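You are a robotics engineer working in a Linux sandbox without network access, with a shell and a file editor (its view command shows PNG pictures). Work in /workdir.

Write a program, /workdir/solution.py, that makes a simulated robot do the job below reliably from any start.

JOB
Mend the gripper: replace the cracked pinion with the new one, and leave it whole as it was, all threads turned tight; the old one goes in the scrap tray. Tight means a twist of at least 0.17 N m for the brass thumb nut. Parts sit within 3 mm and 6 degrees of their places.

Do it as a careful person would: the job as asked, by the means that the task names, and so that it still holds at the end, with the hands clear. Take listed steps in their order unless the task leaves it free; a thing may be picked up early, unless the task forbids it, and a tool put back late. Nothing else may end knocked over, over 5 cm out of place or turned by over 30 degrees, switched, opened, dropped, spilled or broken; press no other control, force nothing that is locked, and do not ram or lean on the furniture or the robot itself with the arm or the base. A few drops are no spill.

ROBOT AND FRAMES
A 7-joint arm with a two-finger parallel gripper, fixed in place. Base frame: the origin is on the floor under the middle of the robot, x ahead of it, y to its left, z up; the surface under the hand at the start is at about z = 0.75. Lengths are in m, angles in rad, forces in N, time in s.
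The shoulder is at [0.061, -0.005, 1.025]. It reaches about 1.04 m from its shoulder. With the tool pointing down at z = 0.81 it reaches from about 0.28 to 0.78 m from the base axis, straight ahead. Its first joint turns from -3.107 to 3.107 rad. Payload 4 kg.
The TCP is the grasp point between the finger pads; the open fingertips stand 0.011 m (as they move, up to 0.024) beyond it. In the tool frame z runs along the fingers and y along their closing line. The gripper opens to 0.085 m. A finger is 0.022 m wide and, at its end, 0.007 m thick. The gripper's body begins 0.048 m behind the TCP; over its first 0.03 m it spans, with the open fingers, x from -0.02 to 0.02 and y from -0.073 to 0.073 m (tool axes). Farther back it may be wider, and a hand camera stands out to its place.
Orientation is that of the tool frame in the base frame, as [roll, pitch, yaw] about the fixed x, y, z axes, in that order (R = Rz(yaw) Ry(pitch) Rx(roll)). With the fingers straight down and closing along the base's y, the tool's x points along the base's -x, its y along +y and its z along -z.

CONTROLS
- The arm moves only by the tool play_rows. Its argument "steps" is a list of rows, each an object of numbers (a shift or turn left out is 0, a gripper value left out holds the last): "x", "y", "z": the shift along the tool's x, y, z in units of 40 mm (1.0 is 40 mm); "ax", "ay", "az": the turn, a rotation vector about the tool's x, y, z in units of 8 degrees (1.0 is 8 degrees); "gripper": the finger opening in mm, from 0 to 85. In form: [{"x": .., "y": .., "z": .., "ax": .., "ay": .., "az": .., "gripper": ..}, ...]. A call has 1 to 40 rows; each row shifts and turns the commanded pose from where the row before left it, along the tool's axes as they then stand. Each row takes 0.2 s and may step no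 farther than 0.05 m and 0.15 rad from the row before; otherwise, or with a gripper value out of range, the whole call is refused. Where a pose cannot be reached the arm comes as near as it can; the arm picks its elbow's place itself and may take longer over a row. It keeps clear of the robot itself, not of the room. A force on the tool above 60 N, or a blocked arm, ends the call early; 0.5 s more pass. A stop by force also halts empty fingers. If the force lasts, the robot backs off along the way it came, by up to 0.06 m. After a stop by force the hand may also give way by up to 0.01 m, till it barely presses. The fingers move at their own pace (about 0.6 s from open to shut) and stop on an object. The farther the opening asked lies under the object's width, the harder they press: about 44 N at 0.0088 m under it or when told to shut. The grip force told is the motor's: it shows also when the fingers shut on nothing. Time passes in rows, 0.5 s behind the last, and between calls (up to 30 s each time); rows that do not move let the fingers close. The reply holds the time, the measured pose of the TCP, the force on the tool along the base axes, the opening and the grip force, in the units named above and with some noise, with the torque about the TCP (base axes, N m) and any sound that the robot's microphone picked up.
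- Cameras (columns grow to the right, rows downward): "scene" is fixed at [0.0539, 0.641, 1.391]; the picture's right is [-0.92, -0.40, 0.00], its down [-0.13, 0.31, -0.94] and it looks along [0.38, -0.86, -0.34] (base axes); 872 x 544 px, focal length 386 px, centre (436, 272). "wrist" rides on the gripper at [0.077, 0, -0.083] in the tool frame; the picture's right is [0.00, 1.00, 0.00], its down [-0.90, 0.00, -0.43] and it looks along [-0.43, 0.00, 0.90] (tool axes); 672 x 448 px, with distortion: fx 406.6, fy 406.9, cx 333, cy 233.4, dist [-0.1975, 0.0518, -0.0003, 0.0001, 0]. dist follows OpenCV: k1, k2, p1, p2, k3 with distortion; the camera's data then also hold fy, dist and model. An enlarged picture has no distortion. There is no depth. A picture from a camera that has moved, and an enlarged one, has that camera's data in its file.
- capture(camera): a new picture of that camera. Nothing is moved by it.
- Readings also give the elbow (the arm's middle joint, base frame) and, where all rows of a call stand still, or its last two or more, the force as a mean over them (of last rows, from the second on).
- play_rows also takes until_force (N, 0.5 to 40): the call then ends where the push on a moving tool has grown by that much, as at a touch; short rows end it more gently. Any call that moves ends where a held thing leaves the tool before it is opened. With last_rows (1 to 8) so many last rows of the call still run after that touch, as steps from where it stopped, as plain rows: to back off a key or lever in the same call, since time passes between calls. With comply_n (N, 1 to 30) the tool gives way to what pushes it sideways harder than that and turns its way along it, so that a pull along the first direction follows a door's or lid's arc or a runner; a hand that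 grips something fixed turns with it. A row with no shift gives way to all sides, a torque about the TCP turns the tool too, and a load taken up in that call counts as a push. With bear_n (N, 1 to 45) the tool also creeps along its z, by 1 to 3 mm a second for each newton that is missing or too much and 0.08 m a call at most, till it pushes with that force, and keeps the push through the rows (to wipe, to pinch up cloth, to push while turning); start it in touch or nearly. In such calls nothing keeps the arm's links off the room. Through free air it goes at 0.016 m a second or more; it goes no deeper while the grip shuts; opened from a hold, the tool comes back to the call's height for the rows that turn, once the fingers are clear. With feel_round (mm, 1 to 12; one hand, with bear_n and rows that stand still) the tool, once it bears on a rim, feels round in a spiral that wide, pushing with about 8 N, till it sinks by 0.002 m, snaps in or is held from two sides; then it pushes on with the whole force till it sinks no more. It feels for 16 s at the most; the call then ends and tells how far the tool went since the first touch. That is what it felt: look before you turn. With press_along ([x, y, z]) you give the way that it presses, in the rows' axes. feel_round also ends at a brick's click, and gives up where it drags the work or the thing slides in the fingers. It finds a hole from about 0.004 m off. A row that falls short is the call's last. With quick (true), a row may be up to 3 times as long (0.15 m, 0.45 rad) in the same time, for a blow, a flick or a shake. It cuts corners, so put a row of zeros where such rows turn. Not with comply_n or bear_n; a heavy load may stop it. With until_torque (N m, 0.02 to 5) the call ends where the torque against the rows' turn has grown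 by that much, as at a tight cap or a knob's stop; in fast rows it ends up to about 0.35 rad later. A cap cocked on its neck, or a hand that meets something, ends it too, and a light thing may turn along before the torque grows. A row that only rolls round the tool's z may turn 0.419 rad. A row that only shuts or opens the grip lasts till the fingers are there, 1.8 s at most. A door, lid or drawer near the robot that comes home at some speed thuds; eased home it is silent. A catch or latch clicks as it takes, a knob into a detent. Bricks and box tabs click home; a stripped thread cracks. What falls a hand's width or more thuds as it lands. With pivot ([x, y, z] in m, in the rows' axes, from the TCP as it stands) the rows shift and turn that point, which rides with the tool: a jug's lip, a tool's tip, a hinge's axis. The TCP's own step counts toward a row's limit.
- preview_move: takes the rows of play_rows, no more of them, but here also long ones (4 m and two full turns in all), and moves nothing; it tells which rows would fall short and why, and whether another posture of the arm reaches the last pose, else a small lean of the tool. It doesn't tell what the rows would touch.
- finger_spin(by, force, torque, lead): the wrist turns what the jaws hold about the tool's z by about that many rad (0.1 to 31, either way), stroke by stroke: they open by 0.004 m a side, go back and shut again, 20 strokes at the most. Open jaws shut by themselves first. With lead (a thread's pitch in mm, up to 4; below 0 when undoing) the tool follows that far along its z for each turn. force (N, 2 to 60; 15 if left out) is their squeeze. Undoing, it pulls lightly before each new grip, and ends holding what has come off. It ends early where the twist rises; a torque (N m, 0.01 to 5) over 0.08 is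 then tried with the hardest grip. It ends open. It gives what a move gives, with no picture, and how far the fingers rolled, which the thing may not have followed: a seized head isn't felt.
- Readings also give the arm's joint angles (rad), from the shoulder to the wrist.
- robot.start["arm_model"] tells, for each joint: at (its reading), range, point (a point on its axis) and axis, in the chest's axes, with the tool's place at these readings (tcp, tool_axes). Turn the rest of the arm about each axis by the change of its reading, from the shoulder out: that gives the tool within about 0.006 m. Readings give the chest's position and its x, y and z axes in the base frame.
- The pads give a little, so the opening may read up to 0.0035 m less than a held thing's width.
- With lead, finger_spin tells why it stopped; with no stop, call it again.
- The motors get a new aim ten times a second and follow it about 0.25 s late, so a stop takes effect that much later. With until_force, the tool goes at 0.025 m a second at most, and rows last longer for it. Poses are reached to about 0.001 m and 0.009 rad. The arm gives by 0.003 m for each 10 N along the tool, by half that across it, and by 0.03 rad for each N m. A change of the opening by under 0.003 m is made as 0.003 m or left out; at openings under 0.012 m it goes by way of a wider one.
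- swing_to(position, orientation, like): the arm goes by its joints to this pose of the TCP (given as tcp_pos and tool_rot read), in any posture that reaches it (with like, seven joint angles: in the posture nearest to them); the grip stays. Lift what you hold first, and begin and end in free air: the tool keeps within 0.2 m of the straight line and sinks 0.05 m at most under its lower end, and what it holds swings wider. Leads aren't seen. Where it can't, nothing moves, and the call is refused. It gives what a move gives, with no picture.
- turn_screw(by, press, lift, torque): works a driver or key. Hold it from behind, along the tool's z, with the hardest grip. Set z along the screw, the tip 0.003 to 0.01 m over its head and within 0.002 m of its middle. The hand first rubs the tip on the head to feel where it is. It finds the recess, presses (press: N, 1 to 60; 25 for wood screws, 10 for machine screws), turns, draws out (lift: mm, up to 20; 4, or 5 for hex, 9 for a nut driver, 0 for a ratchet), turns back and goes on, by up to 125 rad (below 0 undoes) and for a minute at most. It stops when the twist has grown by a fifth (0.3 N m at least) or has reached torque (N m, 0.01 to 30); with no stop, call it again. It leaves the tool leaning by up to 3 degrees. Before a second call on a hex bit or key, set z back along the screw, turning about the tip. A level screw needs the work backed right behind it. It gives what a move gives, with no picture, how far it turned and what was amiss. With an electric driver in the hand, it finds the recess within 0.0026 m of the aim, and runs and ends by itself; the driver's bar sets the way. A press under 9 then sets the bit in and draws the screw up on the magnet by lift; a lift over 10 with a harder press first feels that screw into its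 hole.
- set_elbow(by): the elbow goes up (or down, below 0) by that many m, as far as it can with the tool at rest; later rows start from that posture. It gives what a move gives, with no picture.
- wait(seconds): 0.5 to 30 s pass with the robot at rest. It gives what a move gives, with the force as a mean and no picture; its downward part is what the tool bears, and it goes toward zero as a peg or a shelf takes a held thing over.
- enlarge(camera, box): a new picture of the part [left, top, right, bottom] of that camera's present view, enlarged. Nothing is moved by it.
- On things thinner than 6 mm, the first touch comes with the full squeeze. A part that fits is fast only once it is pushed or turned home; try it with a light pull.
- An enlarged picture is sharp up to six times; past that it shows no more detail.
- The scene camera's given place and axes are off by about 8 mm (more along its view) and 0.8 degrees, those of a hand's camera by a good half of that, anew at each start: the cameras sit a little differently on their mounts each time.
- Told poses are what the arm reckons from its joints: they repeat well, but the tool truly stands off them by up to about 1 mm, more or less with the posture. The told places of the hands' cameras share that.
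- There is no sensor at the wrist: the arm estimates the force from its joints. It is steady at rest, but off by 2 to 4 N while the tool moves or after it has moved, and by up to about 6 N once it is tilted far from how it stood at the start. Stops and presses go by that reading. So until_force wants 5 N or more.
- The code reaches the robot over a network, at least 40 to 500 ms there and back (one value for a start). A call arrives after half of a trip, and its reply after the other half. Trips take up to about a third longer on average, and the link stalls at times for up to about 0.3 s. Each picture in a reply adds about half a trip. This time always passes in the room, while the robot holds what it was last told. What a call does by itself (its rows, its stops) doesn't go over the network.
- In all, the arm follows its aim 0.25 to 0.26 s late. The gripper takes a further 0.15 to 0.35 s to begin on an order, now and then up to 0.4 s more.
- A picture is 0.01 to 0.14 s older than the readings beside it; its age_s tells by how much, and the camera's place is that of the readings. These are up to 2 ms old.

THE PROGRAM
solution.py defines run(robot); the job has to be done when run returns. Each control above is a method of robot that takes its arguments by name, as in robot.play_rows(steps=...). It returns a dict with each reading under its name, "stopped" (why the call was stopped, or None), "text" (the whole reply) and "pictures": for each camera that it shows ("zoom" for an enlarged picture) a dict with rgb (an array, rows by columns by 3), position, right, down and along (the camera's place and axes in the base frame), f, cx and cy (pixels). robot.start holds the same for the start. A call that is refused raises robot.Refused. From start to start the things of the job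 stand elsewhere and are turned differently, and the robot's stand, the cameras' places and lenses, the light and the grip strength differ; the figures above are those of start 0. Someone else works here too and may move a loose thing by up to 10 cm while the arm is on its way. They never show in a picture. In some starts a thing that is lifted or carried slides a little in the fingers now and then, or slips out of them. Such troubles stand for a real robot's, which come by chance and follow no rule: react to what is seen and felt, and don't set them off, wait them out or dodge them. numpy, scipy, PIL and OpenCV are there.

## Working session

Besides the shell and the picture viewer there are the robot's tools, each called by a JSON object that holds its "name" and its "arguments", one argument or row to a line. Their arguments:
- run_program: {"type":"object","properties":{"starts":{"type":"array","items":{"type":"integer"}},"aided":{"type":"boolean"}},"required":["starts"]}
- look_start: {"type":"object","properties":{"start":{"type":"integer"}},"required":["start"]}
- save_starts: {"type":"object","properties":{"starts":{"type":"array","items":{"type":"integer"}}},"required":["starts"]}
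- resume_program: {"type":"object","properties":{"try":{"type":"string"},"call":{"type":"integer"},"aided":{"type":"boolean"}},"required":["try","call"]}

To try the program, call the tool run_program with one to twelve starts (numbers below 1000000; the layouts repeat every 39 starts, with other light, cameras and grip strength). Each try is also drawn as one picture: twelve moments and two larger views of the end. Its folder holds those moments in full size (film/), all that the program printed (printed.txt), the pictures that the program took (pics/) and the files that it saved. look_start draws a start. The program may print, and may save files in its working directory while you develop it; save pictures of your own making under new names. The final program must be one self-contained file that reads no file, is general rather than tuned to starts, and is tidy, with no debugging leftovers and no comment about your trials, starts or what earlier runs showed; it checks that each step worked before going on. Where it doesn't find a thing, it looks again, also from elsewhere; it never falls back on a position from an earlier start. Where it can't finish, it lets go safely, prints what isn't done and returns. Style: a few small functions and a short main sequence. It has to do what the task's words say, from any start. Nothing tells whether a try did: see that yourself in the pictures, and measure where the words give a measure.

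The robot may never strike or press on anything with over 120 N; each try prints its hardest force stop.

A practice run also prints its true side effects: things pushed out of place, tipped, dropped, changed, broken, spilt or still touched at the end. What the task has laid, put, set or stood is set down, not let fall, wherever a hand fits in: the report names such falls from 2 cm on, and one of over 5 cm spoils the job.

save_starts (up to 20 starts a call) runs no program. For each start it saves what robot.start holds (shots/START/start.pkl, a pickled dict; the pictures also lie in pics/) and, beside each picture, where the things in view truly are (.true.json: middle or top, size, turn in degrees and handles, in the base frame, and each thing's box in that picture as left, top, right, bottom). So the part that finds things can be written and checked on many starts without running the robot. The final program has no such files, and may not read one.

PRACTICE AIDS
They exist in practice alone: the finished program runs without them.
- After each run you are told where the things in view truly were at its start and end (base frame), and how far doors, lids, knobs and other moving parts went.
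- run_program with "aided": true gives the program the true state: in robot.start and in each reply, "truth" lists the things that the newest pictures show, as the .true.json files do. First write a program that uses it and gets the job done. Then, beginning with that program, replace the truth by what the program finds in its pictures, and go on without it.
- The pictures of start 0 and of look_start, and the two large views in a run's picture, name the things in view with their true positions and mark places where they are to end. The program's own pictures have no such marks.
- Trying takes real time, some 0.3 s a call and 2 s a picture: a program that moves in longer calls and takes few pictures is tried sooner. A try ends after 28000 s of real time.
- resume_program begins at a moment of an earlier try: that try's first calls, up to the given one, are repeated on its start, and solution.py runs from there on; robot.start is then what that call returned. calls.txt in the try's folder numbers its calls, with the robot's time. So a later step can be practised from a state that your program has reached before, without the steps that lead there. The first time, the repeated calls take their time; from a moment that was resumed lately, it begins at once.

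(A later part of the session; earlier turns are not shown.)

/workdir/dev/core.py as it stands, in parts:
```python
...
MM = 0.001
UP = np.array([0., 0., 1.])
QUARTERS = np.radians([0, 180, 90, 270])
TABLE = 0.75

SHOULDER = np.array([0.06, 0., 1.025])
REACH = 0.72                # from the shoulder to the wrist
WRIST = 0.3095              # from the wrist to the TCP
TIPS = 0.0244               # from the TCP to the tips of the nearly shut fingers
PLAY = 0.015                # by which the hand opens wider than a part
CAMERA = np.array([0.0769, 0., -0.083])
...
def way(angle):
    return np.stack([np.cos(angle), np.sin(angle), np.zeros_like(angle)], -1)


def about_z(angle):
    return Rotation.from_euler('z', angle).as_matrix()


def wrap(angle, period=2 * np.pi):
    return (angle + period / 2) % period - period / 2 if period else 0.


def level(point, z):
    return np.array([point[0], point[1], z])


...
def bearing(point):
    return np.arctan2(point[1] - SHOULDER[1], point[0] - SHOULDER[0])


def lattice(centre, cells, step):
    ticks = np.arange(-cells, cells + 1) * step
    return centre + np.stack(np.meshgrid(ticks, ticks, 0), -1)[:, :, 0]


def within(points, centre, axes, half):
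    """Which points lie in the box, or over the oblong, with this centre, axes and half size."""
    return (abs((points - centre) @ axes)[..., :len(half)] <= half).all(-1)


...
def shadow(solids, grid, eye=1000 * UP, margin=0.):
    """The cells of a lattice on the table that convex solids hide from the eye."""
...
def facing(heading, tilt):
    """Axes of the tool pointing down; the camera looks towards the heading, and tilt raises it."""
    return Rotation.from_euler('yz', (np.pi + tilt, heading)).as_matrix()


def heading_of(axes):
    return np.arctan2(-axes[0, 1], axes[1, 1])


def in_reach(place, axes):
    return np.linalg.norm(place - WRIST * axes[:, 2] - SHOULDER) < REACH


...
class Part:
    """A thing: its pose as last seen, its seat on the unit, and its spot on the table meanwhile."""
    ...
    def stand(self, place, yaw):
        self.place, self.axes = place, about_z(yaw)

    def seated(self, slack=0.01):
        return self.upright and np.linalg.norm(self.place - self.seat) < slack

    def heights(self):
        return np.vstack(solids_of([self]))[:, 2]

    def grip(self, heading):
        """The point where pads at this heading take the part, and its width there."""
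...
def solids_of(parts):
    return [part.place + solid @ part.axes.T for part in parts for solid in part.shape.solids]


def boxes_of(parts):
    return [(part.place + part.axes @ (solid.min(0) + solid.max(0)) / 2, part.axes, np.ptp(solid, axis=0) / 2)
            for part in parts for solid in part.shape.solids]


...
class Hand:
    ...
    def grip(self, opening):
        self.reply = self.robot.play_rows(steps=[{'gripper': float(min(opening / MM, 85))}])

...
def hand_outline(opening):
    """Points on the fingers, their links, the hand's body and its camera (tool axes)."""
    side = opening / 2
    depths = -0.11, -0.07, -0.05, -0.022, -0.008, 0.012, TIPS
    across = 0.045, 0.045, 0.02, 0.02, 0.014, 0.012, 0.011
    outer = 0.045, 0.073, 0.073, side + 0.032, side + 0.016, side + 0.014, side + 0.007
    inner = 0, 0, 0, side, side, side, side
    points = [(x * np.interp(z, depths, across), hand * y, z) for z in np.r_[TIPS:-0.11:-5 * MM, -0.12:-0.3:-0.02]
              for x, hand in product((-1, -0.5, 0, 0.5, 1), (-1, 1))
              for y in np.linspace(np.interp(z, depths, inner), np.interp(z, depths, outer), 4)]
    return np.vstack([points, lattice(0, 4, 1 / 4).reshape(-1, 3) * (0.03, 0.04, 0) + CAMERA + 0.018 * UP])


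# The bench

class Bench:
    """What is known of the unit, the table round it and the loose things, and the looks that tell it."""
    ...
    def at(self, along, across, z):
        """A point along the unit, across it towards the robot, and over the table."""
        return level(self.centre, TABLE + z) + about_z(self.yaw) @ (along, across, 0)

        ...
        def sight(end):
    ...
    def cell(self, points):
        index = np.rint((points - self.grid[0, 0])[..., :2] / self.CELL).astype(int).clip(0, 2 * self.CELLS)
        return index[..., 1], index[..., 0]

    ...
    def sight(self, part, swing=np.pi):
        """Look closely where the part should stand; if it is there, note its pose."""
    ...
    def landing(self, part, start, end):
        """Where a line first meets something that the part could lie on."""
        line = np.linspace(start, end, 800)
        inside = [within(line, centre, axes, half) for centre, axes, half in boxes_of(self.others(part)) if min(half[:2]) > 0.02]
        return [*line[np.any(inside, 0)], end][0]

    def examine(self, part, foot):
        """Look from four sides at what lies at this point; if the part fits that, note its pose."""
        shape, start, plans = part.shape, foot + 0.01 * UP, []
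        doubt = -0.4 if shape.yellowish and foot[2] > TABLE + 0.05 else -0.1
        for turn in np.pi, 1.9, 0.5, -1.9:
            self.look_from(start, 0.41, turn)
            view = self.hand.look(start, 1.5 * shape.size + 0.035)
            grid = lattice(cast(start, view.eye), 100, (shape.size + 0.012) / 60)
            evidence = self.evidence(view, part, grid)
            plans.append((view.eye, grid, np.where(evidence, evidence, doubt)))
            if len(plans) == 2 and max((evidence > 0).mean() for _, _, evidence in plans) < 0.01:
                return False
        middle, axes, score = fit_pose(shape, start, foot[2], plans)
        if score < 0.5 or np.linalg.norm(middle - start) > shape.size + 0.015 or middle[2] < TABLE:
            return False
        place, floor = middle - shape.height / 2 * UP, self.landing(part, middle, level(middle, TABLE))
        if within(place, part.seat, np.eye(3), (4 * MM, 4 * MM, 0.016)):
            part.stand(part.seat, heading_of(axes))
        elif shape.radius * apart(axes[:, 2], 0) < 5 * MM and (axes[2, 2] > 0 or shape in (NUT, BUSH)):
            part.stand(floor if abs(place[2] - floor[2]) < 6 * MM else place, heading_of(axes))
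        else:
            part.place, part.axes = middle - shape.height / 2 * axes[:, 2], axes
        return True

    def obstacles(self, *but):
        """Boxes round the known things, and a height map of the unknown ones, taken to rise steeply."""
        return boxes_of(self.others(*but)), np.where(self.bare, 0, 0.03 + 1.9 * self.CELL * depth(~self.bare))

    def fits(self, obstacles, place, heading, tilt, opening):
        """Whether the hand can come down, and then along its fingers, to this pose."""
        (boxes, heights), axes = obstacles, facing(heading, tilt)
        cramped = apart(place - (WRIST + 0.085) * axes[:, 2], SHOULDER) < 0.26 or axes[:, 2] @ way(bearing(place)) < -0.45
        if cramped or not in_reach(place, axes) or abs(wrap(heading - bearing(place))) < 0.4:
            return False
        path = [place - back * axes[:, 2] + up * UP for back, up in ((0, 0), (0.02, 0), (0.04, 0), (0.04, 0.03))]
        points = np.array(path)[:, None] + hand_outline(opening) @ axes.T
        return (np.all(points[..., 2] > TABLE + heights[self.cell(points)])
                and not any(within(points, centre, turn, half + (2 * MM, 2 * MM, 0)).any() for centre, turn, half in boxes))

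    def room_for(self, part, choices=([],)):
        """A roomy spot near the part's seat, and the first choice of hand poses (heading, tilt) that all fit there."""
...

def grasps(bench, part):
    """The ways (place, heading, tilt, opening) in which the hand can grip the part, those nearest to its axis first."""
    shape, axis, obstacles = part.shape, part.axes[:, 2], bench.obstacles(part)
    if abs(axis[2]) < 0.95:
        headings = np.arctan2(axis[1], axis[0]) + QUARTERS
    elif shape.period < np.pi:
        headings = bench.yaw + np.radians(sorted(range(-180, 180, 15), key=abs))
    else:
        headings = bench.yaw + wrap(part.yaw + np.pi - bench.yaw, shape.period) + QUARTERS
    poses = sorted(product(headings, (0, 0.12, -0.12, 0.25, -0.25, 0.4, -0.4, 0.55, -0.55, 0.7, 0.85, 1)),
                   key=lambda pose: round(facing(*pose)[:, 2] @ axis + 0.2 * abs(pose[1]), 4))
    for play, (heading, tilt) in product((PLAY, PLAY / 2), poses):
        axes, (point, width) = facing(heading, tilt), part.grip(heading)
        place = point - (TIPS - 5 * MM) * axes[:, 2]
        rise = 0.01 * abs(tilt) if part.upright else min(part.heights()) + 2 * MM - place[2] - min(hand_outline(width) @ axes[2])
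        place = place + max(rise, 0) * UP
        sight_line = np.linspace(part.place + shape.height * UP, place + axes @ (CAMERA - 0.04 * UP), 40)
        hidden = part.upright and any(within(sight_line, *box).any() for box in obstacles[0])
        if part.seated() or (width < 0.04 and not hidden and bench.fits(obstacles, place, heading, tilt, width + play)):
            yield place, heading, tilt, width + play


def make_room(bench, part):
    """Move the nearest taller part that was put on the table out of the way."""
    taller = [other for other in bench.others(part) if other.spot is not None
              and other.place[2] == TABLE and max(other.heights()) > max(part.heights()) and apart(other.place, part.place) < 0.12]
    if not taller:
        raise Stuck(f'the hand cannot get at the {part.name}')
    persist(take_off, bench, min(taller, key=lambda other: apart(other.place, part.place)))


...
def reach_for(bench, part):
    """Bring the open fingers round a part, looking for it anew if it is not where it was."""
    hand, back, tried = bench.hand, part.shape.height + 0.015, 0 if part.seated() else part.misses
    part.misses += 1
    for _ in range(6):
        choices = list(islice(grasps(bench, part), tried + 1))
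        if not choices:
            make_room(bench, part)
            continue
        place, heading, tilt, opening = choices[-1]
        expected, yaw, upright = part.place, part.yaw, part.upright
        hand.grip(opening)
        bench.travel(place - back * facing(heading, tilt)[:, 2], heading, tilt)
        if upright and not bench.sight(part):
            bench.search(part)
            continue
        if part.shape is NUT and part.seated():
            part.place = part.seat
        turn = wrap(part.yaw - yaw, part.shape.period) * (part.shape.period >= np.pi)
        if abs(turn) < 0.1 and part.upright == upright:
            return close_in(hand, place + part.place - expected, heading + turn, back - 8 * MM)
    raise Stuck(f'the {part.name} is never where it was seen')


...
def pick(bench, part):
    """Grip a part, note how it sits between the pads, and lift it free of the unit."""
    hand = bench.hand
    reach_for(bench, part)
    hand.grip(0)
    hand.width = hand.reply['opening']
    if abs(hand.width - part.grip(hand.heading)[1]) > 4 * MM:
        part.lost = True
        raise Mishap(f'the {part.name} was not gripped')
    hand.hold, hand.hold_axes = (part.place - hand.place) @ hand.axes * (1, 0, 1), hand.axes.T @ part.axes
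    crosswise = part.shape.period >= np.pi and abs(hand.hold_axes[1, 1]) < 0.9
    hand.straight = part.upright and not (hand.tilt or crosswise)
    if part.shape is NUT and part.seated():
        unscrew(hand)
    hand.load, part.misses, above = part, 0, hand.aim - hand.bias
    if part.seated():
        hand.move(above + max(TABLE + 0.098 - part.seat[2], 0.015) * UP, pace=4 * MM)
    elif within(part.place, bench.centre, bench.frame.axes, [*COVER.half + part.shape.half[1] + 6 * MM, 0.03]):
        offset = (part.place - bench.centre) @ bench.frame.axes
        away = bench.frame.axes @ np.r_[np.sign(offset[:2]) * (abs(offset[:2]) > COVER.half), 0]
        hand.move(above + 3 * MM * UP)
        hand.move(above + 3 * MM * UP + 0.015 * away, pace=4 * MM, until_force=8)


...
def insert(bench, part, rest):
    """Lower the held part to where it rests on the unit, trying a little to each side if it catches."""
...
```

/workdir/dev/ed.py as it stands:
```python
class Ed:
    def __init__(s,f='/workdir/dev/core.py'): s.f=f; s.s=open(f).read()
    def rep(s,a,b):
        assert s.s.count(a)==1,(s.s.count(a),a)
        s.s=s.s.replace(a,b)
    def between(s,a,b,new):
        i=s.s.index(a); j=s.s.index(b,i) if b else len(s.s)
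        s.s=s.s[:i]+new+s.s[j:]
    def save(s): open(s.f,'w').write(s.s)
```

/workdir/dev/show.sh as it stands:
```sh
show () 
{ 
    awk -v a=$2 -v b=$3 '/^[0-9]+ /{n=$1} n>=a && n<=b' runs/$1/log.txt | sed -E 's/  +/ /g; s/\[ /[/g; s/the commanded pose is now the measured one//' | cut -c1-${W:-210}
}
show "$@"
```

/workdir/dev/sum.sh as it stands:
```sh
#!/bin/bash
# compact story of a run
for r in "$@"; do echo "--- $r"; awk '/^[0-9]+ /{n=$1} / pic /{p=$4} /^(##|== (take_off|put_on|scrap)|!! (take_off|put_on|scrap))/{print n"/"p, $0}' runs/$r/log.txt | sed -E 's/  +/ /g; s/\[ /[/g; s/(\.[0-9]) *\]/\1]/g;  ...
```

View /workdir/runs/025_start48/film.png

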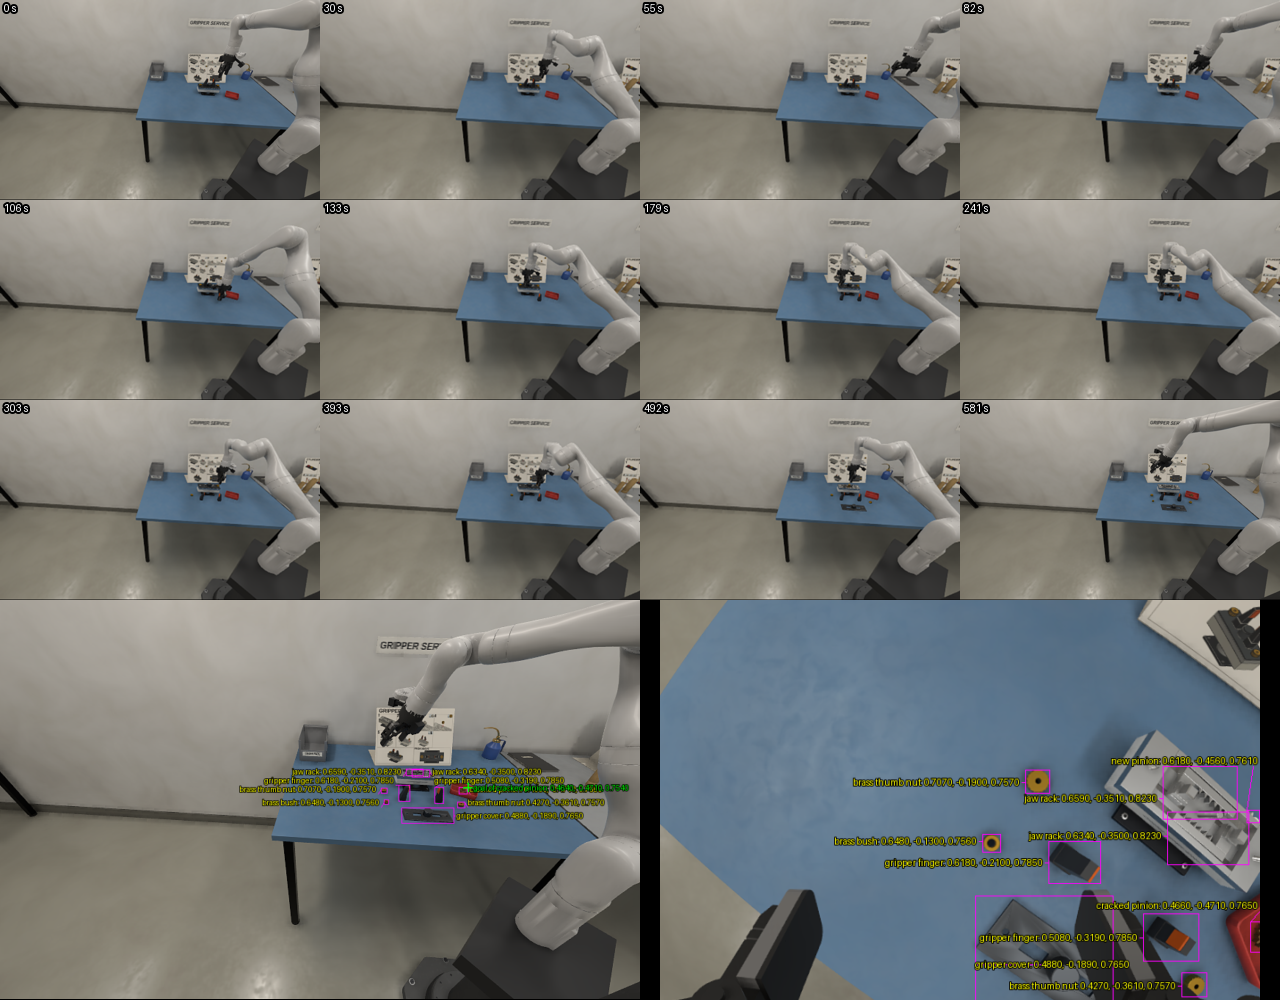

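```bash
cd /workdir; cat > dev/t9.py <<'EOF'
import sys,pickle,numpy as np,importlib.util,cv2
spec=importlib.util.spec_from_file_location('c','/workdir/dev/core.py'); c=importlib.util.module_from_spec(spec); spec.loader.exec_module(c)
np.set_printoptions(precision=1,suppress=True,linewidth=200)
SH={'finger':c.FINGER,'thumb nut':c.NUT,'cover':c.COVER,'bush':c.BUSH,'cracked pinion':c.OLD_PINION,'new pinion':c.NEW_PINION,'scrap tray':c.TRAY,'frame':c.FRAME}
def load(run):
    d=pickle.load(open(f'/workdir/runs/{run}/stuck.pkl','rb'))
    b=c.Bench(None); b.centre,b.yaw,b.bare=d['centre'],d['yaw'],d['bare']; b.grid=c.lattice(b.at(0,0,0),b.CELLS,b.CELL)
    for n,p,a,s,sy in d['parts']:
        q=c.Part(n,SH[n],s,sy); q.place,q.axes=p,a; b.parts.append(q)
    b.frame=b.parts[-1]; b.tray=b.parts[-2]; b.new=b.parts[-3]; b.old=b.parts[-4]; b.bush=b.parts[5]; b.cover=b.parts[4]; b.fingers=b.parts[:2]; b.nuts=b.parts[2:4]
    return b
def why(b,obst,place,heading,tilt,opening):
    (boxes,heights),axes=obst,c.facing(heading,tilt); r=[]
    if not c.in_reach(place,axes): r.append('reach')
    if abs(c.wrap(heading-c.bearing(place)))<0.4: r.append('q7')
    path=[place-back*axes[:,2]+up*c.UP for back,up in ((0,0),(0.02,0),(0.04,0),(0.04,0.03))]
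    H=c.hand_outline(opening)
    pts=np.array(path)[:,None]+H@axes.T
    bad=pts[...,2]<=c.TABLE+heights[b.cell(pts)]
    if bad.any(): r.append('map%s'%(H[bad.any(0)].mean(0)*1000).round())
    for i,(ce,tu,ha) in enumerate(boxes):
        m=c.within(pts,ce,tu,ha+(0.002,0.002,0))
        if m.any(): r.append('box%d%s'%(i-len(boxes),(H[m.any(0)].mean(0)*1000).round()))
    return r
if __name__=='__main__':
    b=load(sys.argv[1]); part=b.parts[int(sys.argv[2])]
    print(part.name,(part.place-b.centre)@b.frame.axes*1000, part.axes[:,2]@b.frame.axes)
    obst=b.obstacles(part)
    for h in eval(sys.argv[3]):
        for t in eval(sys.argv[4]):
            hd=b.yaw+np.radians(h); ax=c.facing(hd,t); p,w=part.grip(hd); pl=p-(c.TIPS-0.005)*ax[:,2]
            print(h,t,round(w*1000),why(b,obst,pl,hd,t,w+0.0075))
    im=np.dstack([b.bare*200]*3).astype(np.uint8); im[c.shadow(c.solids_of(b.parts),b.grid)]=(0,0,255)
    cv2.imwrite('/tmp/a.png',im[::-1])
EOF
python3 dev/t9.py 025_start48 7 "range(-180,180,30)" "[0,0.12]"
```

```text
new pinion [-94.8 -54.1   0. ] [0. 0. 1.]
-180 0 17 ['reach', 'box-8[  8. -27.  -7.]', 'box-5[ 15. -52. -36.]']
-180 0.12 17 ['box-8[  9. -26.  -3.]', 'box-5[ 20. -52. -36.]']
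-150 0 17 ['reach', 'box-8[ 13. -21.  -5.]']
-150 0.12 17 ['reach', 'box-8[ 14. -19.   1.]']
-120 0 17 ['reach', 'box-8[ 18. -11. -21.]']
-120 0.12 17 ['reach', 'box-8[ 20. -11. -26.]']
-90 0 17 ['reach', 'q7', 'box-8[ 19.  28. -23.]']
-90 0.12 17 ['reach', 'q7']
-60 0 17 ['reach', 'box-8[ 12.  27. -10.]', 'box-4[ 21.  73. -51.]']
-60 0.12 17 ['reach', 'box-8[13. 29. -9.]', 'box-4[ 21.  73. -51.]']
-30 0 17 ['reach', 'box-8[ 3. 29. -7.]', 'box-5[ 14.  54. -37.]', 'box-4[-20.  71. -48.]']
-30 0.12 17 ['reach', 'box-8[ 4. 29. -7.]', 'box-5[ 20.  52. -36.]', 'box-4[-15.  73. -52.]']
0 0 17 ['reach', 'box-8[-8. 27. -7.]', 'box-5[-15.  52. -36.]']
0 0.12 17 ['reach', 'box-8[-5. 26. -5.]', 'box-5[ -7.  52. -37.]']
30 0 17 ['reach', 'box-8[-13.  21.  -5.]']
30 0.12 17 ['box-8[-12.  21.  -1.]']
60 0 17 ['reach', 'box-8[-18.  11. -21.]']
60 0.12 17 ['box-8[-15.  10.  -8.]']
90 0 17 ['reach', 'box-8[-19. -28. -23.]']
90 0.12 17 ['box-8[-16. -24.  -9.]']
120 0 17 ['reach', 'box-8[-12. -27. -10.]', 'box-4[-21. -73. -51.]']
120 0.12 17 ['box-8[ -9. -26.  -6.]', 'box-4[-11. -71. -51.]']
150 0 17 ['reach', 'box-8[ -3. -29.  -7.]', 'box-5[-14. -54. -37.]', 'box-4[ 20. -71. -48.]']
150 0.12 17 ['box-8[ -1. -28.  -5.]', 'box-5[ -8. -52. -35.]']
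```

View /tmp/a.png

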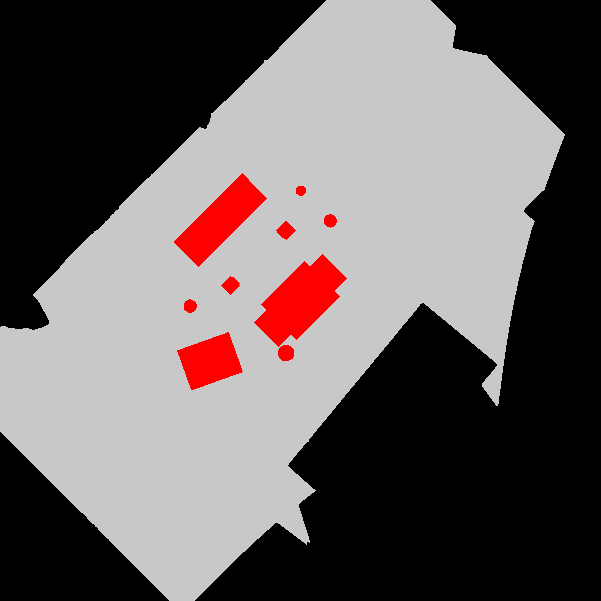

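```bash
cd /workdir; python3 dev/t9.py 025_start61 1 "np.degrees(np.arctan2(part.axes[1,2],part.axes[0,2])-b.yaw).round()+np.array([0,180])" "[-0.4,-0.12,0,0.12,0.4]";  W=150 dev/show.sh 025_start61 259 272 | grep -v truth; W=150 dev/show.sh 025_start61 458 464; python3 dev/util.py 3 0.6 025_start61:51,56,74,79,80,83
```

```text
finger [13.6 69.2 13.7] [-1.   0.1 -0. ]
-187.0 -0.4 28 ['box-24[ 45.  58. -76.]', 'box-20[ 10.  48. -36.]', 'box-19[-16.  66. -43.]', 'box-18[-18.  72. -51.]', 'box-15[-10.  58. -32.]', 'box-14[-20.  63. -38.]', 'box-8[  7.  44. -24.]', 'box-7[13. 33.  2.]', 'box-6[ 7. 23. 23.]', 'box-3[-20.  69. -46.]', 'box-2[ 14.  69. -47.]', 'box-1[ 45.  67. -78.]']
-187.0 -0.12 28 ['box-20[  2.  48. -28.]', 'box-19[ -4.  66. -43.]', 'box-18[ -4.  69. -48.]', 'box-15[ -2.  58. -32.]', 'box-14[ -5.  67. -43.]', 'box-8[  3.  44. -22.]', 'box-6[ 1. 23. 24.]', 'box-3[ -4.  70. -47.]', 'box-2[ 33.  73. -61.]']
-187.0 0 28 ['box-20[  0.  49. -31.]', 'box-19[  6.  66. -44.]', 'box-18[  2.  71. -50.]', 'box-15[  5.  59. -33.]', 'box-14[  5.  67. -43.]', 'box-8[  1.  45. -24.]', 'box-6[ 1. 23. 24.]', 'box-4[-27.  73. -56.]', 'box-3[  4.  70. -47.]']
-187.0 0.12 28 ['box-20[  0.  49. -30.]', 'box-19[ 11.  67. -46.]', 'box-18[  8.  71. -51.]', 'box-15[ 10.  57. -31.]', 'box-14[ 15.  65. -41.]', 'box-8[ -0.  45. -23.]', 'box-6[ 1. 23. 24.]', 'box-4[-23.  72. -51.]', 'box-3[ 11.  70. -48.]']
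-187.0 0.4 28 ['box-22[-45.  69. -76.]', 'box-20[ -4.  53. -38.]', 'box-19[ 21.  66. -43.]', 'box-18[ 20.  71. -48.]', 'box-15[ 13.  58. -32.]', 'box-14[ 20.  65. -41.]', 'box-8[ -2.  48. -27.]', 'box-6[-7. 23. 23.]', 'box-4[ -4.  72. -53.]']
-7.0 -0.4 28 ['box-22[ 45. -69. -76.]', 'box-20[  4. -53. -38.]', 'box-19[-21. -66. -43.]', 'box-18[-20. -71. -48.]', 'box-15[-13. -58. -32.]', 'box-14[-20. -65. -41.]', 'box-8[  2. -48. -27.]', 'box-6[  7. -23.  23.]', 'box-4[  4. -72. -53.]']
-7.0 -0.12 28 ['box-20[ -0. -49. -30.]', 'box-19[-11. -67. -46.]', 'box-18[ -8. -71. -51.]', 'box-15[-10. -57. -31.]', 'box-14[-15. -65. -41.]', 'box-8[  0. -45. -23.]', 'box-6[ -1. -23.  24.]', 'box-4[ 23. -72. -51.]', 'box-3[-11. -70. -48.]']
-7.0 0 28 ['box-20[  0. -49. -31.]', 'box-19[ -6. -66. -44.]', 'box-18[ -2. -71. -50.]', 'box-15[ -5. -59. -33.]', 'box-14[ -5. -67. -43.]', 'box-8[ -1. -45. -24.]', 'box-6[ -1. -23.  24.]', 'box-4[ 27. -73. -56.]', 'box-3[ -4. -70. -47.]']
-7.0 0.12 28 ['box-20[ -2. -48. -28.]', 'box-19[  4. -66. -43.]', 'box-18[  4. -69. -48.]', 'box-15[  2. -58. -32.]', 'box-14[  5. -67. -43.]', 'box-8[ -3. -44. -22.]', 'box-6[ -1. -23.  24.]', 'box-3[  4. -70. -47.]', 'box-2[-33. -73. -61.]']
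-7.0 0.4 28 ['box-24[-45. -58. -76.]', 'box-20[ -5. -50. -32.]', 'box-19[ 16. -66. -43.]', 'box-18[ 18. -72. -51.]', 'box-15[ 10. -58. -32.]', 'box-14[ 20. -63. -38.]', 'box-8[ -3. -44. -22.]', 'box-7[-13. -33.   2.]', 'box-6[ -7. -23.  23.]', 'box-3[ 20. -69. -46.]', 'box-2[-14. -69. -47.]', 'box-1[-45. -67. -78.]']
259 enlarge pic 49 [212.0, 152.0, 453.0, 313.0]
 match tray score 0.79 [398.3 -555.1 750. ] 34.9 moved [0.4 -0.1] span 5 grain 0.36 
== put_on new pinion
260 play 10 t 608.3 [379.6 -323. 1038.7] e [-0.5 -0.1 -0.5] [-1. -2. 1.] F [-1.7 0.5 1.6] op 84.8 0 q [0. 0.] 
261 play g85 t 609.2 [379.8 -323.2 1038.8] e [-0.1 -0.2 -0.2] [1. -2. 1.] F [-2.2 1.1 2.3] op 84.8 0 q [0. 0.] 
262 capture pic 50 
== pick new pinion
263 play g32 t 611.5 [379.8 -323.2 1038.9] e [-0.1 -0.2 -0.1] [1. -2. 1.] F [-2.2 1.1 2.3] op 32.0 0 q [0. 0.] 
264 play 16 t 615.4 [524.1 -414.1 894.5] e [0.6 -0.8 -0.5] [-3. 1. -3.] F [-0.2 1. 0.9] op 32.0 0 q [0.3 -1.5] 
265 play 4 t 616.9 [523.6 -413.2 823.8] e [0.1 0.1 0.4] [-5. 0. 1.] F [-0.2 0.2 2.4] op 32.0 0 q [0.3 -1.5] 
266 enlarge pic 51 [239.0, 192.0, 426.0, 316.0]
 match new pin score 0.54 [523.4 -413.3 750. ] 42.9 moved [-0.6 -0.4] span 5 grain 0.12 
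267 play 2 t 618.8 [522.6 -413.8 815.7] e [-0.5 0.3 -0.1] [-3. 1. -1.] F [0.5 1.3 0.9] op 32.0 0 q [0.3 -1.4] 
268 play 2 t 619.9 [522.8 -413.9 815.9] e [-0.3 0.2 0.1] [-5. -0. -1.] F [0.5 1.3 0.9] op 32.0 0 q [0.3 -1.4] 
269 play 7 10 t 622.1 [523.1 -414.3 786.7] e [0. -0.2 -0.1] [2. -2. 1.] F [-0.2 -1.1 2. ] op 32.0 0 q [0.3 -1.4] 
270 play 2 t 623.2 [523. -414.3 787.1] e [-0.1 -0.2 0.3] [2. -2. 1.] F [-0.2 -1.1 1.9] op 32.0 0 q [0.3 -1.4] 
271 play g0 t 624.7 [523. -414.3 787. ] e [-0. -0.1 0. ] [1. -2. 0.] F [-0.3 -1.1 1.9] op 0.0 34 q [0.3 -1.4] 
!! pick Mishap the new pinion was not gripped
!! put_on Mishap the new pinion was not gripped
272 play g15 t 626.0 [523. -414.3 787. ] e [-0. -0.1 0. ] [1. -2. 0.] F [-0.3 -1.1 1.9] op 14.7 0 q [0.3 -1.4] 
458 play 2 t 1169.9 [581.9 -174.4 775.9] e [0.4 -0.4 -0.8] [-4. 6. 1.] F [0.5 -1.1 3.1] op 39.5 0 q [-0.2 -2.2] 
459 play 2 t 1171.0 [582.1 -174.4 777.4] e [0.6 -0.4 0.7] [2. -1. 1.] F [0.7 0.8 2.3] op 39.5 0 q [-0.2 -2.2] 
460 play g0 t 1172.5 [581.7 -174. 776.9] e [-0.1 0.2 -0.1] [1. -1. 0.] F [0.5 -0.6 1.6] op 26.0 43 q [-0.2 -2.2] 
== insert finger
461 play 8 t 1175.0 [581.3 -173.6 937.2] e [-0.5 0.6 -0.1] [2. -1. 1.] F [-0.4 1.7 -0.8] op 26.0 43 q [-0.2 -2.1] 
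462 play 7 t 1176.5 [609.7 -230.1 937. ] e [-29.7 56.7 -0.3] [5. 0. 0.] F [0.9 -0.6 2.8] op 0.0 35 q [-0.2 -2. ] ['heard: thud', 'stopped in row 5: th
463 play g0 t 1177.4 [609.7 -230.1 937.2] e [-29.7 56.7 0.2] [1. -2. 0.] F [0. -1.2 2.3] op 0.0 35 q [-0.2 -2. ] 
!! insert Mishap the finger slipped
!! put_on Mishap the finger slipped
464 play g15 t 1178.7 [609.7 -230.1 937.2] e [0. 0. 0.] [-0. 0. 0.] F [0. -1.2 2.2] op 14.7 0 q [-0.2 -2. ] 
```

View /tmp/a.png

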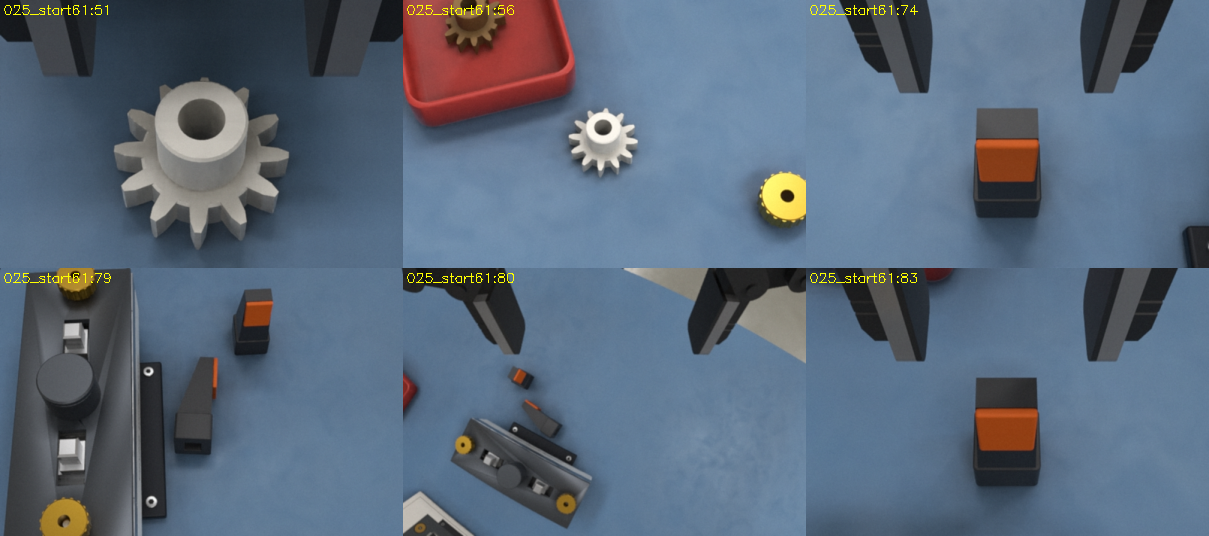

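```bash
cd /workdir; W=140 dev/show.sh 025_start45 430 441 | grep -v truth; W=150 dev/show.sh 025_start45 464 471;  W=170 dev/show.sh 025_start61 331 336; for s in 49 59; do N=400 dev/sum.sh 025_start$s >/dev/null; awk '/^[0-9]+ (play|fing|set_|swin)/{for(i=1;i<NF;i++) if($i=="t"){t=$(i+1); if(t-l>14) print $1,$2,$3,t-l; l=t}}' runs/025_start$s/log.txt | tr '\n' ';'; echo; done
```

```text
430 play g0 t 1017.3 [365.8 -319.8 777.6] e [-0.1 -0.1 0.2] [-0. 4. 2.] F [-1.3 0.5 2.2] op 26.0 39 q [-0.5 1.1] 
== insert finger
431 play 8 t 1019.5 [365.7 -319.7 937.5] e [-0.2 -0. -0.3] [1. 4. 3.] F [-2.1 -0.5 -0.2] op 26.0 39 q [-0.6 1.3] 
432 play 7 t 1021.4 [479.8 -377.1 937.9] e [0.8 -0.2 0.1] [1. 1. -7.] F [-1.4 1.2 -2.3] op 26.0 38 q [-0.6 1.3] 
433 play 4 t 1022.8 [479.5 -377.1 887. ] e [0.5 -0.2 0.4] [0. 0. 2.] F [-2.5 1.3 1.2] op 26.0 39 q [-0.5 1.2] 
434 play 3 t 1024.1 [478.8 -376.9 874.3] e [-0.2 -0. -0.3] [0. 0. 2.] F [-3.1 1.9 0.6] op 26.0 39 q [-0.5 1.2] 
435 play 13 8 t 1026.9 [479.4 -377.5 858.4] e [0.4 -0.6 12.8] [0. 0. 2.] F [-2.9 0.9 2. ] op 26.0 39 q [-0.5 1.2] ["stopped in row 11: the f
436 play 5 t 1028.5 [479.2 -376.5 874.1] e [0.2 0.4 -0.5] [0. 0. 2.] F [-1.6 -0.3 -1. ] op 26.0 39 q [-0.5 1.2] 
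437 play 2 t 1029.5 [478.3 -376.4 874.3] e [-0.2 -0.2 -0.3] [0. 0. 2.] F [-0.4 -0.7 -0.3] op 26.0 39 q [-0.5 1.2] 
438 play 13 8 t 1032.1 [478.3 -376.1 858.6] e [-0.2 0.1 13. ] [0. 0. 2.] F [-1.3 0.4 2. ] op 26.0 39 q [-0.5 1.2] ["stopped in row 10: the f
439 play 5 t 1033.6 [478.1 -375.9 874.5] e [-0.4 0.3 -0.1] [0. 0. 2.] F [-2. 1. -1.2] op 26.0 39 q [-0.5 1.2] 
440 play 2 t 1034.6 [478.8 -377.6 873.7] e [0. 0. -0.9] [0. 0. 2.] F [-2.7 1.6 -0.1] op 26.0 39 q [-0.5 1.2] 
441 play 2 t 1035.8 [478.6 -377.7 874.6] e [-0.2 -0.1 0. ] [-0. -0. -7.] F [-2.8 0.6 -0.1] op 26.0 39 q [-0.5 1.2] 
464 play 7 t 1069.6 [365.8 -320. 937.7] e [-0.1 -0. -0.1] [-3. -3. 2.] F [-0.9 -0.4 0.5] op 26.0 39 q [-0.6 1.3] 
465 play 5 t 1071.2 [365.3 -320. 848. ] e [-0.6 -0. 0.4] [1. 4. 0.] F [-2.7 1.9 1. ] op 26.0 38 q [-0.5 1.2] 
466 play 14 8 t 1074.5 [365. -319.3 783.6] e [-0.9 0.7 -0. ] [3. 3. 0.] F [-2.5 1.2 1.8] op 26.0 38 q [-0.4 1.2] 
467 play 7 7 t 1076.1 [365.7 -320.1 781.6] e [-0.2 -0.1 12. ] [3. 3. 0.] F [-1.5 1.4 2.1] op 26.0 39 q [-0.4 1.2] ["stopped in row 5: the force on the
468 play g40 t 1077.3 [365.7 -320.1 781.7] e [-0.1 -0.1 0.1] [2. 2. 0.] F [-1.4 1.2 1.5] op 41.2 0 q [-0.4 1.2] 
469 play 10 t 1079.9 [365.3 -319.8 867.7] e [-0.5 0.4 1. ] [1. 1. 0.] F [-1. -1. 1.5] op 41.2 0 q [-0.5 1.3] 
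470 enlarge pic 68 [172.0, 129.0, 496.0, 345.0]
 match finger score 0.82 [365.7 -320.7 750. ] 45.0 moved [-0.4 -0.3] span 5 grain 0.26 
== put_on finger
471 play 4 t 1082.3 [365.4 -319.7 938. ] e [-0.1 0.3 0. ] [1. 1. 0.] F [-2.1 1.4 -0.1] op 41.2 0 q [-0.6 1.3] 
331 play 9 10 t 739.9 [451.6 -154.8 783.6] e [-0.4 0.1 0.5] [-2. 5. 1.] F [0. 0.4 1.3] op 47.5 0 q [0.3 -1.7] 
332 play 2 t 741.0 [452.1 -154.7 782.8] e [0.1 0.2 -0.3] [1. -3. 1.] F [-1.8 1.4 0.9] op 47.5 0 q [0.3 -1.7] 
333 play g0 t 743.0 [452. -154.6 782.8] e [-0. 0.2 -0.1] [1. -2. 0.] F [-1.3 0.9 1.4] op 32.8 43 q [0.3 -1.7] 
== insert cover
334 play 6 t 744.7 [451.7 -154.9 867.3] e [-0.3 -0.1 -27.4] [1. -6. 1.] F [-0.6 1.1 1.3] op 0.0 23 q [0.3 -1.8] ['stopped in row 5: the held thing left the tool; ']
335 play g0 t 745.6 [451.9 -155. 867.3] e [-0.1 -0.2 0. ] [1. -3. 1.] F [-0.6 1.6 2.4] op 0.0 23 q [0.3 -1.8] 
!! insert Mishap the cover slipped
!! put_on Mishap the cover slipped
336 play g15 t 746.9 [451.9 -155. 867.2] e [0. 0. -0.1] [-0. 0. -0.] F [-0.6 1.5 2.4] op 14.7 0 q [0.3 -1.8] 
362 fing 12 18.5;397 fing 12 18.5;398 fing 1.5 24.2;
373 fing 12 18.1;407 fing 12 17.9;408 fing 1.5 17.4;
```

```bash
cd /workdir; cat > /tmp/e.py <<'EOF'
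import sys; sys.path.insert(0,'/workdir/dev')
from ed import Ed
e=Ed()
e.between("def grasps(bench, part):","def make_room(",'''def grasp_at(part, floor, heading, tilt):
    """Where the TCP grips the part with the fingertips clear of the floor, and whether the pads then reach its widest."""
    axes, (point, width), corners = facing(heading, tilt), part.grip(heading), np.vstack(solids_of([part]))
    place, tips = point - (np.interp(width, (0.035, 0.085), (TIPS, 0.011)) - 5 * MM) * axes[:, 2], min(hand_outline(width) @ axes[2])
    if part.upright:
        return place + 0.01 * abs(tilt) * UP, True
    place[2] = max(place[2], max(floor + MM, min(corners[:, 2]) + 2 * MM) - tips)
    reached = corners[corners[:, 2] > place[2] + tips + 2 * MM] @ axes[:, 1]
    return place, len(reached) > 0 and np.ptp(reached) > width - 2 * MM


def grasps(bench, part):
    """The ways (place, heading, tilt, opening) to grip the part: square and along its axis first, askew and off centre last."""
    shape, axis, obstacles = part.shape, part.axes[:, 2], bench.obstacles(part)
    top = part.place + shape.height * axis if part.upright else part.grip(0)[0]
    floor = bench.landing(part, top + 0.015 * UP * (top[2] > TABLE + 0.05), level(top, TABLE))[2]
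    square = askew = bench.yaw + np.radians(sorted(range(-180, 180, 15), key=abs))
    if abs(axis[2]) < 0.95:
        square = np.arctan2(axis[1], axis[0]) + QUARTERS
    elif shape.period >= np.pi:
        square = bench.yaw + wrap(part.yaw + np.pi - bench.yaw, shape.period) + QUARTERS
    for headings in [square] if square is askew else [square, askew]:
        poses = sorted(product(headings, TILTS), key=lambda pose: round(facing(*pose)[:, 2] @ axis + 0.2 * abs(pose[1]), 4))
        for (play, aside), pose in product([(PLAY, 0), *product([PLAY / 2], (0, 4, -4, 8, -8))], poses):
            (place, firm), axes, opening = grasp_at(part, floor, *pose), facing(*pose), part.grip(pose[0])[1] + play
            place = place + aside * MM * way(pose[0])
            sight_line = np.linspace(top, place + axes @ (CAMERA - 0.04 * UP), 40)
            hidden = part.upright and any(within(sight_line, *box).any() for box in obstacles[0])
            if part.seated() or (firm and opening < 0.085 and not hidden and bench.fits(obstacles, place, *pose, opening)):
                yield place, *pose, opening


''')
e.rep("""QUARTERS = np.radians([0, 180, 90, 270])
""","""QUARTERS = np.radians([0, 180, 90, 270])
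TILTS = 0, 0.12, -0.12, 0.25, -0.25, 0.4, -0.4, 0.55, -0.55, 0.7, 0.85, 1
""")
e.rep("""        place, floor = middle - shape.height / 2 * UP, self.landing(part, middle, level(middle, TABLE))
        if within(place, part.seat, np.eye(3), (4 * MM, 4 * MM, 0.016)):
            part.stand(part.seat, heading_of(axes))
""","""        place, floor = middle - shape.height / 2 * UP, self.landing(part, middle, level(middle, TABLE))
        yaw = part.yaw + wrap(heading_of(axes) - part.yaw, shape.period)
        if within(place, part.seat, np.eye(3), (4 * MM, 4 * MM, 0.016)):
            part.stand(part.seat, yaw)
""")
e.rep("""            part.stand(floor if abs(place[2] - floor[2]) < 6 * MM else place, heading_of(axes))
        else:
            part.place, part.axes = middle - shape.height / 2 * axes[:, 2], axes
""","""            part.stand(floor if abs(place[2] - floor[2]) < 6 * MM else place, yaw)
        else:
            part.place, part.axes = middle - shape.height / 2 * axes[:, 2], axes @ about_z(yaw - heading_of(axes))
""")
e.rep("""    hand.straight = part.upright and not (hand.tilt or crosswise)
""","""    hand.straight = part.upright and abs(hand.hold[0]) < 2.5 * MM and not (hand.tilt or crosswise)
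""")
e.save()
EOF
python3 /tmp/e.py; cat > dev/t10.py <<'EOF'
import sys,time; sys.path.insert(0,'/workdir/dev')
from t9 import *
for run,i in [('025_start48',7),('025_start61',1),('023_start21',5),('023_start25',5),('023_start24',5),('023_start23',0),('023_start23',1)]:
    b=load(run); p=b.parts[i]; t=time.time()
    g=list(c.islice(c.grasps(b,p),3))
    print(run,p.name,(p.place-b.centre)@b.frame.axes*1000,p.axes[:,2]@b.frame.axes,'%.1fs'%(time.time()-t))
    for pl,h,t,o in g: print('    ',(pl-b.centre)@b.frame.axes*1000,round(np.degrees(c.wrap(h-b.yaw))),t,round(o*1000))
EOF
python3 dev/t10.py
```

```text
025_start48 new pinion [-94.8 -54.1   0. ] [0. 0. 1.] 22.3s
     [-96.3 -59.6  37.5] 75 0.12 24
025_start61 finger [13.6 69.2 13.7] [-1.   0.1 -0. ] 1.0s
     [-20.9  74.8  27.5] 83 0.12 78
     [-20.7  76.   28.4] 83 0.25 78
     [-20.5  77.4  28.8] 83 0.4 78
023_start21 bush [ 60.8 -18.3  67. ] [-1.  -0.  -0.1] 1.8s
     [ 54.8 -22.3  94.3] 90 0 21
     [ 54.8 -20.   95.5] 90 0.12 21
     [ 54.8 -24.6  95.5] 90 -0.12 21
023_start25 bush [17.5  6.9 74.9] [ 1.  -0.1 -0.2] 0.1s
     [37.8  4.7 94.3] -6 0.85 33
     [35.8  4.9 95.7] -6 0.7 33
     [33.4  5.2 96.5] -6 0.55 33
023_start24 bush [49.2 45.7 10. ] [0. 0. 1.] 11.7s
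     [49.2 54.5 37.8] 90 0.25 26
     [49.2 57.2 38.4] 90 0.4 26
     [49.2 59.8 38.5] 90 0.55 26
023_start23 finger [-72.5 -82.2  14.4] [-0.7 -0.7 -0.1] 11.0s
     [-90.6 -82.7  27.9] 75 0.25 74
     [-90.6 -82.7  27.9] 75 0.25 67
     [-89.5 -78.9  27.9] 75 0.25 67
023_start23 finger [38.  0. 76.] [0. 0. 1.] 0.0s
     [ 38.    0.  103.4] 0 0 41
     [ 38.    0.  103.4] -180 0 41
     [ 38.    0.  103.4] 90 0 41
```

```bash
cd /workdir; cat > /tmp/e.py <<'EOF'
import sys; sys.path.insert(0,'/workdir/dev')
from ed import Ed
e=Ed()
e.between("    side = opening / 2\n    depths","# The bench",'''    side, z = opening / 2, np.r_[TIPS:-0.11:-5 * MM, -0.12:-0.3:-0.02]
    depths = -0.11, -0.07, -0.05, -0.022, -0.008, 0.012, TIPS
    across = np.interp(z, depths, (0.045, 0.045, 0.02, 0.02, 0.014, 0.012, 0.011))
    outer = np.interp(z, depths, (0.045, 0.073, 0.073, side + 0.032, side + 0.016, side + 0.014, side + 0.007))
    inner = np.interp(z, depths, (0, 0, 0, side, side, side, side))
    lines = [np.column_stack([x * across, sign * y, z])
             for x, sign, y in product(np.linspace(-1, 1, 5), (-1, 1), np.linspace(inner, outer, 4))]
    return np.vstack([*lines, lattice(0, 4, 1 / 4).reshape(-1, 3) * (0.03, 0.04, 0) + CAMERA + 0.018 * UP])


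''')
e.between("def grasp_at(","def make_room(",'''def grasp_at(part, floor, heading, tilt):
    """Where the TCP grips the part with the fingertips clear of the floor, and whether the pads then reach its widest."""
    axes, (point, width), corners = facing(heading, tilt), part.grip(heading), np.vstack(solids_of([part]))
    place = point - (np.interp(width, (0.035, 0.085), (TIPS, 0.011)) - 5 * MM) * axes[:, 2]
    if part.upright:
        return place + 0.01 * abs(tilt) * UP, width, True
    tips = min(hand_outline(width) @ axes[2])
    place[2] = max(place[2], max(floor + MM, min(corners[:, 2]) + 2 * MM) - tips)
    reached = corners[corners[:, 2] > place[2] + tips + 2 * MM] @ axes[:, 1]
    return place, width, len(reached) > 0 and np.ptp(reached) > width - 2 * MM


def grasps(bench, part):
    """The ways to grip the part: place, heading, tilt, opening, and whether the camera can check the part from there.

    Those along the part's axis come first; those off its middle, askew or out of sight come last.
    """
    shape, axis, obstacles = part.shape, part.axes[:, 2], bench.obstacles(part)
    top = level(part.grip(0)[0], max(part.heights()))
    floor = bench.landing(part, top, level(top, TABLE))[2]
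    square = askew = bench.yaw + np.radians(sorted(range(-180, 180, 15), key=abs))
    if abs(axis[2]) < 0.95:
        square = np.arctan2(axis[1], axis[0]) + QUARTERS
    elif shape.period >= np.pi:
        square = bench.yaw + wrap(part.yaw + np.pi - bench.yaw, shape.period) + QUARTERS
    for headings in square, askew.copy():
        poses = sorted(product(headings, TILTS), key=lambda pose: round(facing(*pose)[:, 2] @ axis + 0.2 * abs(pose[1]), 4))
        grips = [(pose, *grasp_at(part, floor, *pose)) for pose in poses]
        for (play, aside), (pose, place, width, firm) in product([(PLAY, 0), *product([PLAY / 2], (0, 4, -4, 8, -8))], grips):
            place, opening = place + aside * MM * way(pose[0]), width + play
            if part.seated() or (firm and opening < 0.085 and bench.fits(obstacles, place, *pose, opening)):
                sight_line = np.linspace(top, place + facing(*pose) @ (CAMERA - 0.04 * UP), 40)
                in_sight = part.seated() or (part.upright and not any(within(sight_line, *box).any() for box in obstacles[0]))
                if in_sight or not part.upright or headings is not square:
                    yield place, *pose, opening, in_sight


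''')
e.rep("""        place, heading, tilt, opening = choices[-1]""","""        place, heading, tilt, opening, in_sight = choices[-1]""")
e.rep("""        if upright and not bench.sight(part):""","""        if in_sight and not bench.sight(part):""")
e.rep("""        points = np.array(path)[:, None] + hand_outline(opening) @ axes.T
        return (np.all(points[..., 2] > TABLE + heights[self.cell(points)])
                and not any(within(points, centre, turn, half + (2 * MM, 2 * MM, 0)).any() for centre, turn, half in boxes))
""","""        points = np.array(path)[:, None] + hand_outline(opening) @ axes.T
        low = points[points[..., 2] < TABLE + 0.15]
        return (np.all(points[..., 2] > TABLE + heights[self.cell(points)])
                and not any(within(low, centre, turn, half + (2 * MM, 2 * MM, 0)).any() for centre, turn, half in boxes[::-1]))
""")
e.save()
EOF
python3 /tmp/e.py; sed -i 's/for pl,h,t,o in g: print(\(.*\))$/for pl,h,t,o,v in g: print(\1,v)/' dev/t10.py; python3 dev/t10.py; nproc
```

```text
025_start48 new pinion [-94.8 -54.1   0. ] [0. 0. 1.] 1.8s
     [-96.3 -59.6  37.5] 75 0.12 24 True
     [-96.3 -59.6  37.5] 75 0.12 24 True
025_start61 finger [13.6 69.2 13.7] [-1.   0.1 -0. ] 0.1s
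     [-20.9  74.8  27.5] 83 0.12 78 False
     [-20.7  76.   28.4] 83 0.25 78 False
     [-20.5  77.4  28.8] 83 0.4 78 False
023_start21 bush [ 60.8 -18.3  67. ] [-1.  -0.  -0.1] 0.1s
     [ 54.8 -22.3  94.3] 90 0 21 False
     [ 54.8 -20.   95.5] 90 0.12 21 False
     [ 54.8 -24.6  95.5] 90 -0.12 21 False
023_start25 bush [17.5  6.9 74.9] [ 1.  -0.1 -0.2] 0.0s
     [37.8  4.7 94.4] -6 0.85 33 False
     [35.8  4.9 95.7] -6 0.7 33 False
     [33.4  5.2 96.5] -6 0.55 33 False
023_start24 bush [49.2 45.7 10. ] [0. 0. 1.] 0.6s
     [49.2 54.5 37.8] 90 0.25 26 True
     [49.2 57.2 38.4] 90 0.4 26 True
     [49.2 59.8 38.5] 90 0.55 26 True
023_start23 finger [-72.5 -82.2  14.4] [-0.7 -0.7 -0.1] 0.4s
     [-90.6 -82.7  27.9] 75 0.25 74 False
     [-90.6 -82.7  27.9] 75 0.25 67 False
     [-89.5 -78.9  27.9] 75 0.25 67 False
023_start23 finger [38.  0. 76.] [0. 0. 1.] 0.0s
     [ 38.    0.  103.4] 0 0 41 True
     [ 38.    0.  103.4] -180 0 41 True
     [ 38.    0.  103.4] 90 0 41 True
2
```

```bash
cd /workdir; cat > /tmp/e.py <<'EOF'
import sys; sys.path.insert(0,'/workdir/dev')
from ed import Ed
e=Ed()
e.rep("""def in_reach(place, axes):
    return np.linalg.norm(place - WRIST * axes[:, 2] - SHOULDER) < REACH
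""","""def in_reach(place, axes, slack=0.):
    return np.linalg.norm(place - WRIST * axes[:, 2] - SHOULDER) < REACH + slack
""")
e.rep("if cramped or not in_reach(place, axes) or","if cramped or not in_reach(place, axes, 9 * MM) or")
e.save()
EOF
python3 /tmp/e.py; python3 dev/t10.py | head -4; cat > dev/t11.py <<'EOF'
import sys,time; sys.path.insert(0,'/workdir/dev')
from t9 import *
from scipy.spatial.transform import Rotation as R
rng=np.random.default_rng(0)
b=load(sys.argv[1])
for p in b.parts[:8]: p.stand(b.at(0.5,0.5,0),0)
b.tray.stand(b.at(0.5,0.5,0),0)
ims=[]
for idx,lying,asm in [(7,0,0),(7,1,0),(2,0,1),(2,1,1),(0,1,2),(0,0,2)]:
    part=b.parts[idx]
    if asm>0:
        for p in (b.cover,b.nuts[1]): p.stand(p.seat,p.seat_yaw)
    if asm>1:
        for p in (b.nuts[0],b.fingers[1]): p.stand(p.seat,p.seat_yaw)
    im=np.zeros((360,440,3),np.uint8); cv2.rectangle(im,(220-96,180-35),(220+96,180+35),(90,90,90),-1); n=f=0
    while n<150:
        u,v=rng.uniform(-0.19,0.19),rng.uniform(-0.14,0.14)
        part.axes=R.from_euler('yz',(np.pi/2*lying,rng.uniform(0,6.28))).as_matrix(); part.place=b.at(u,v,0)-lying*part.shape.height/2*part.axes[:,2]
        part.place=part.place+(c.TABLE-min(part.heights()))*c.UP
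        P=np.vstack(c.solids_of([part]))+0.0005*c.UP
        if any(c.within(P,*bx).any() for bx in c.boxes_of([b.frame])) or not b.bare[b.cell(P)].all(): continue
        n+=1; g=next(c.grasps(b,part),None); f+=g is None
        cv2.circle(im,(int(220+u*1000),int(180+v*1000)),4,(0,0,255) if g is None else (0,255,0),-1)
    cv2.putText(im,f'{part.name} lying={lying} fail {f}/{n}',(5,15),0,0.5,(255,255,255)); ims.append(im); part.stand(b.at(0.5,0.5,0),0)
cv2.imwrite('/tmp/a.png',np.vstack([np.hstack(ims[:3]),np.hstack(ims[3:])]))
EOF
time python3 dev/t11.py 025_start48
```

```text
025_start48 new pinion [-94.8 -54.1   0. ] [0. 0. 1.] 0.6s
     [-94.8 -54.1  36.4] 75 0 32 True
     [-95.9 -57.9  36.4] 75 0 24 True
     [-94.8 -58.1  36.4] 90 0 24 True
real	1m40.461s
user	1m39.936s
sys	0m0.088s
```

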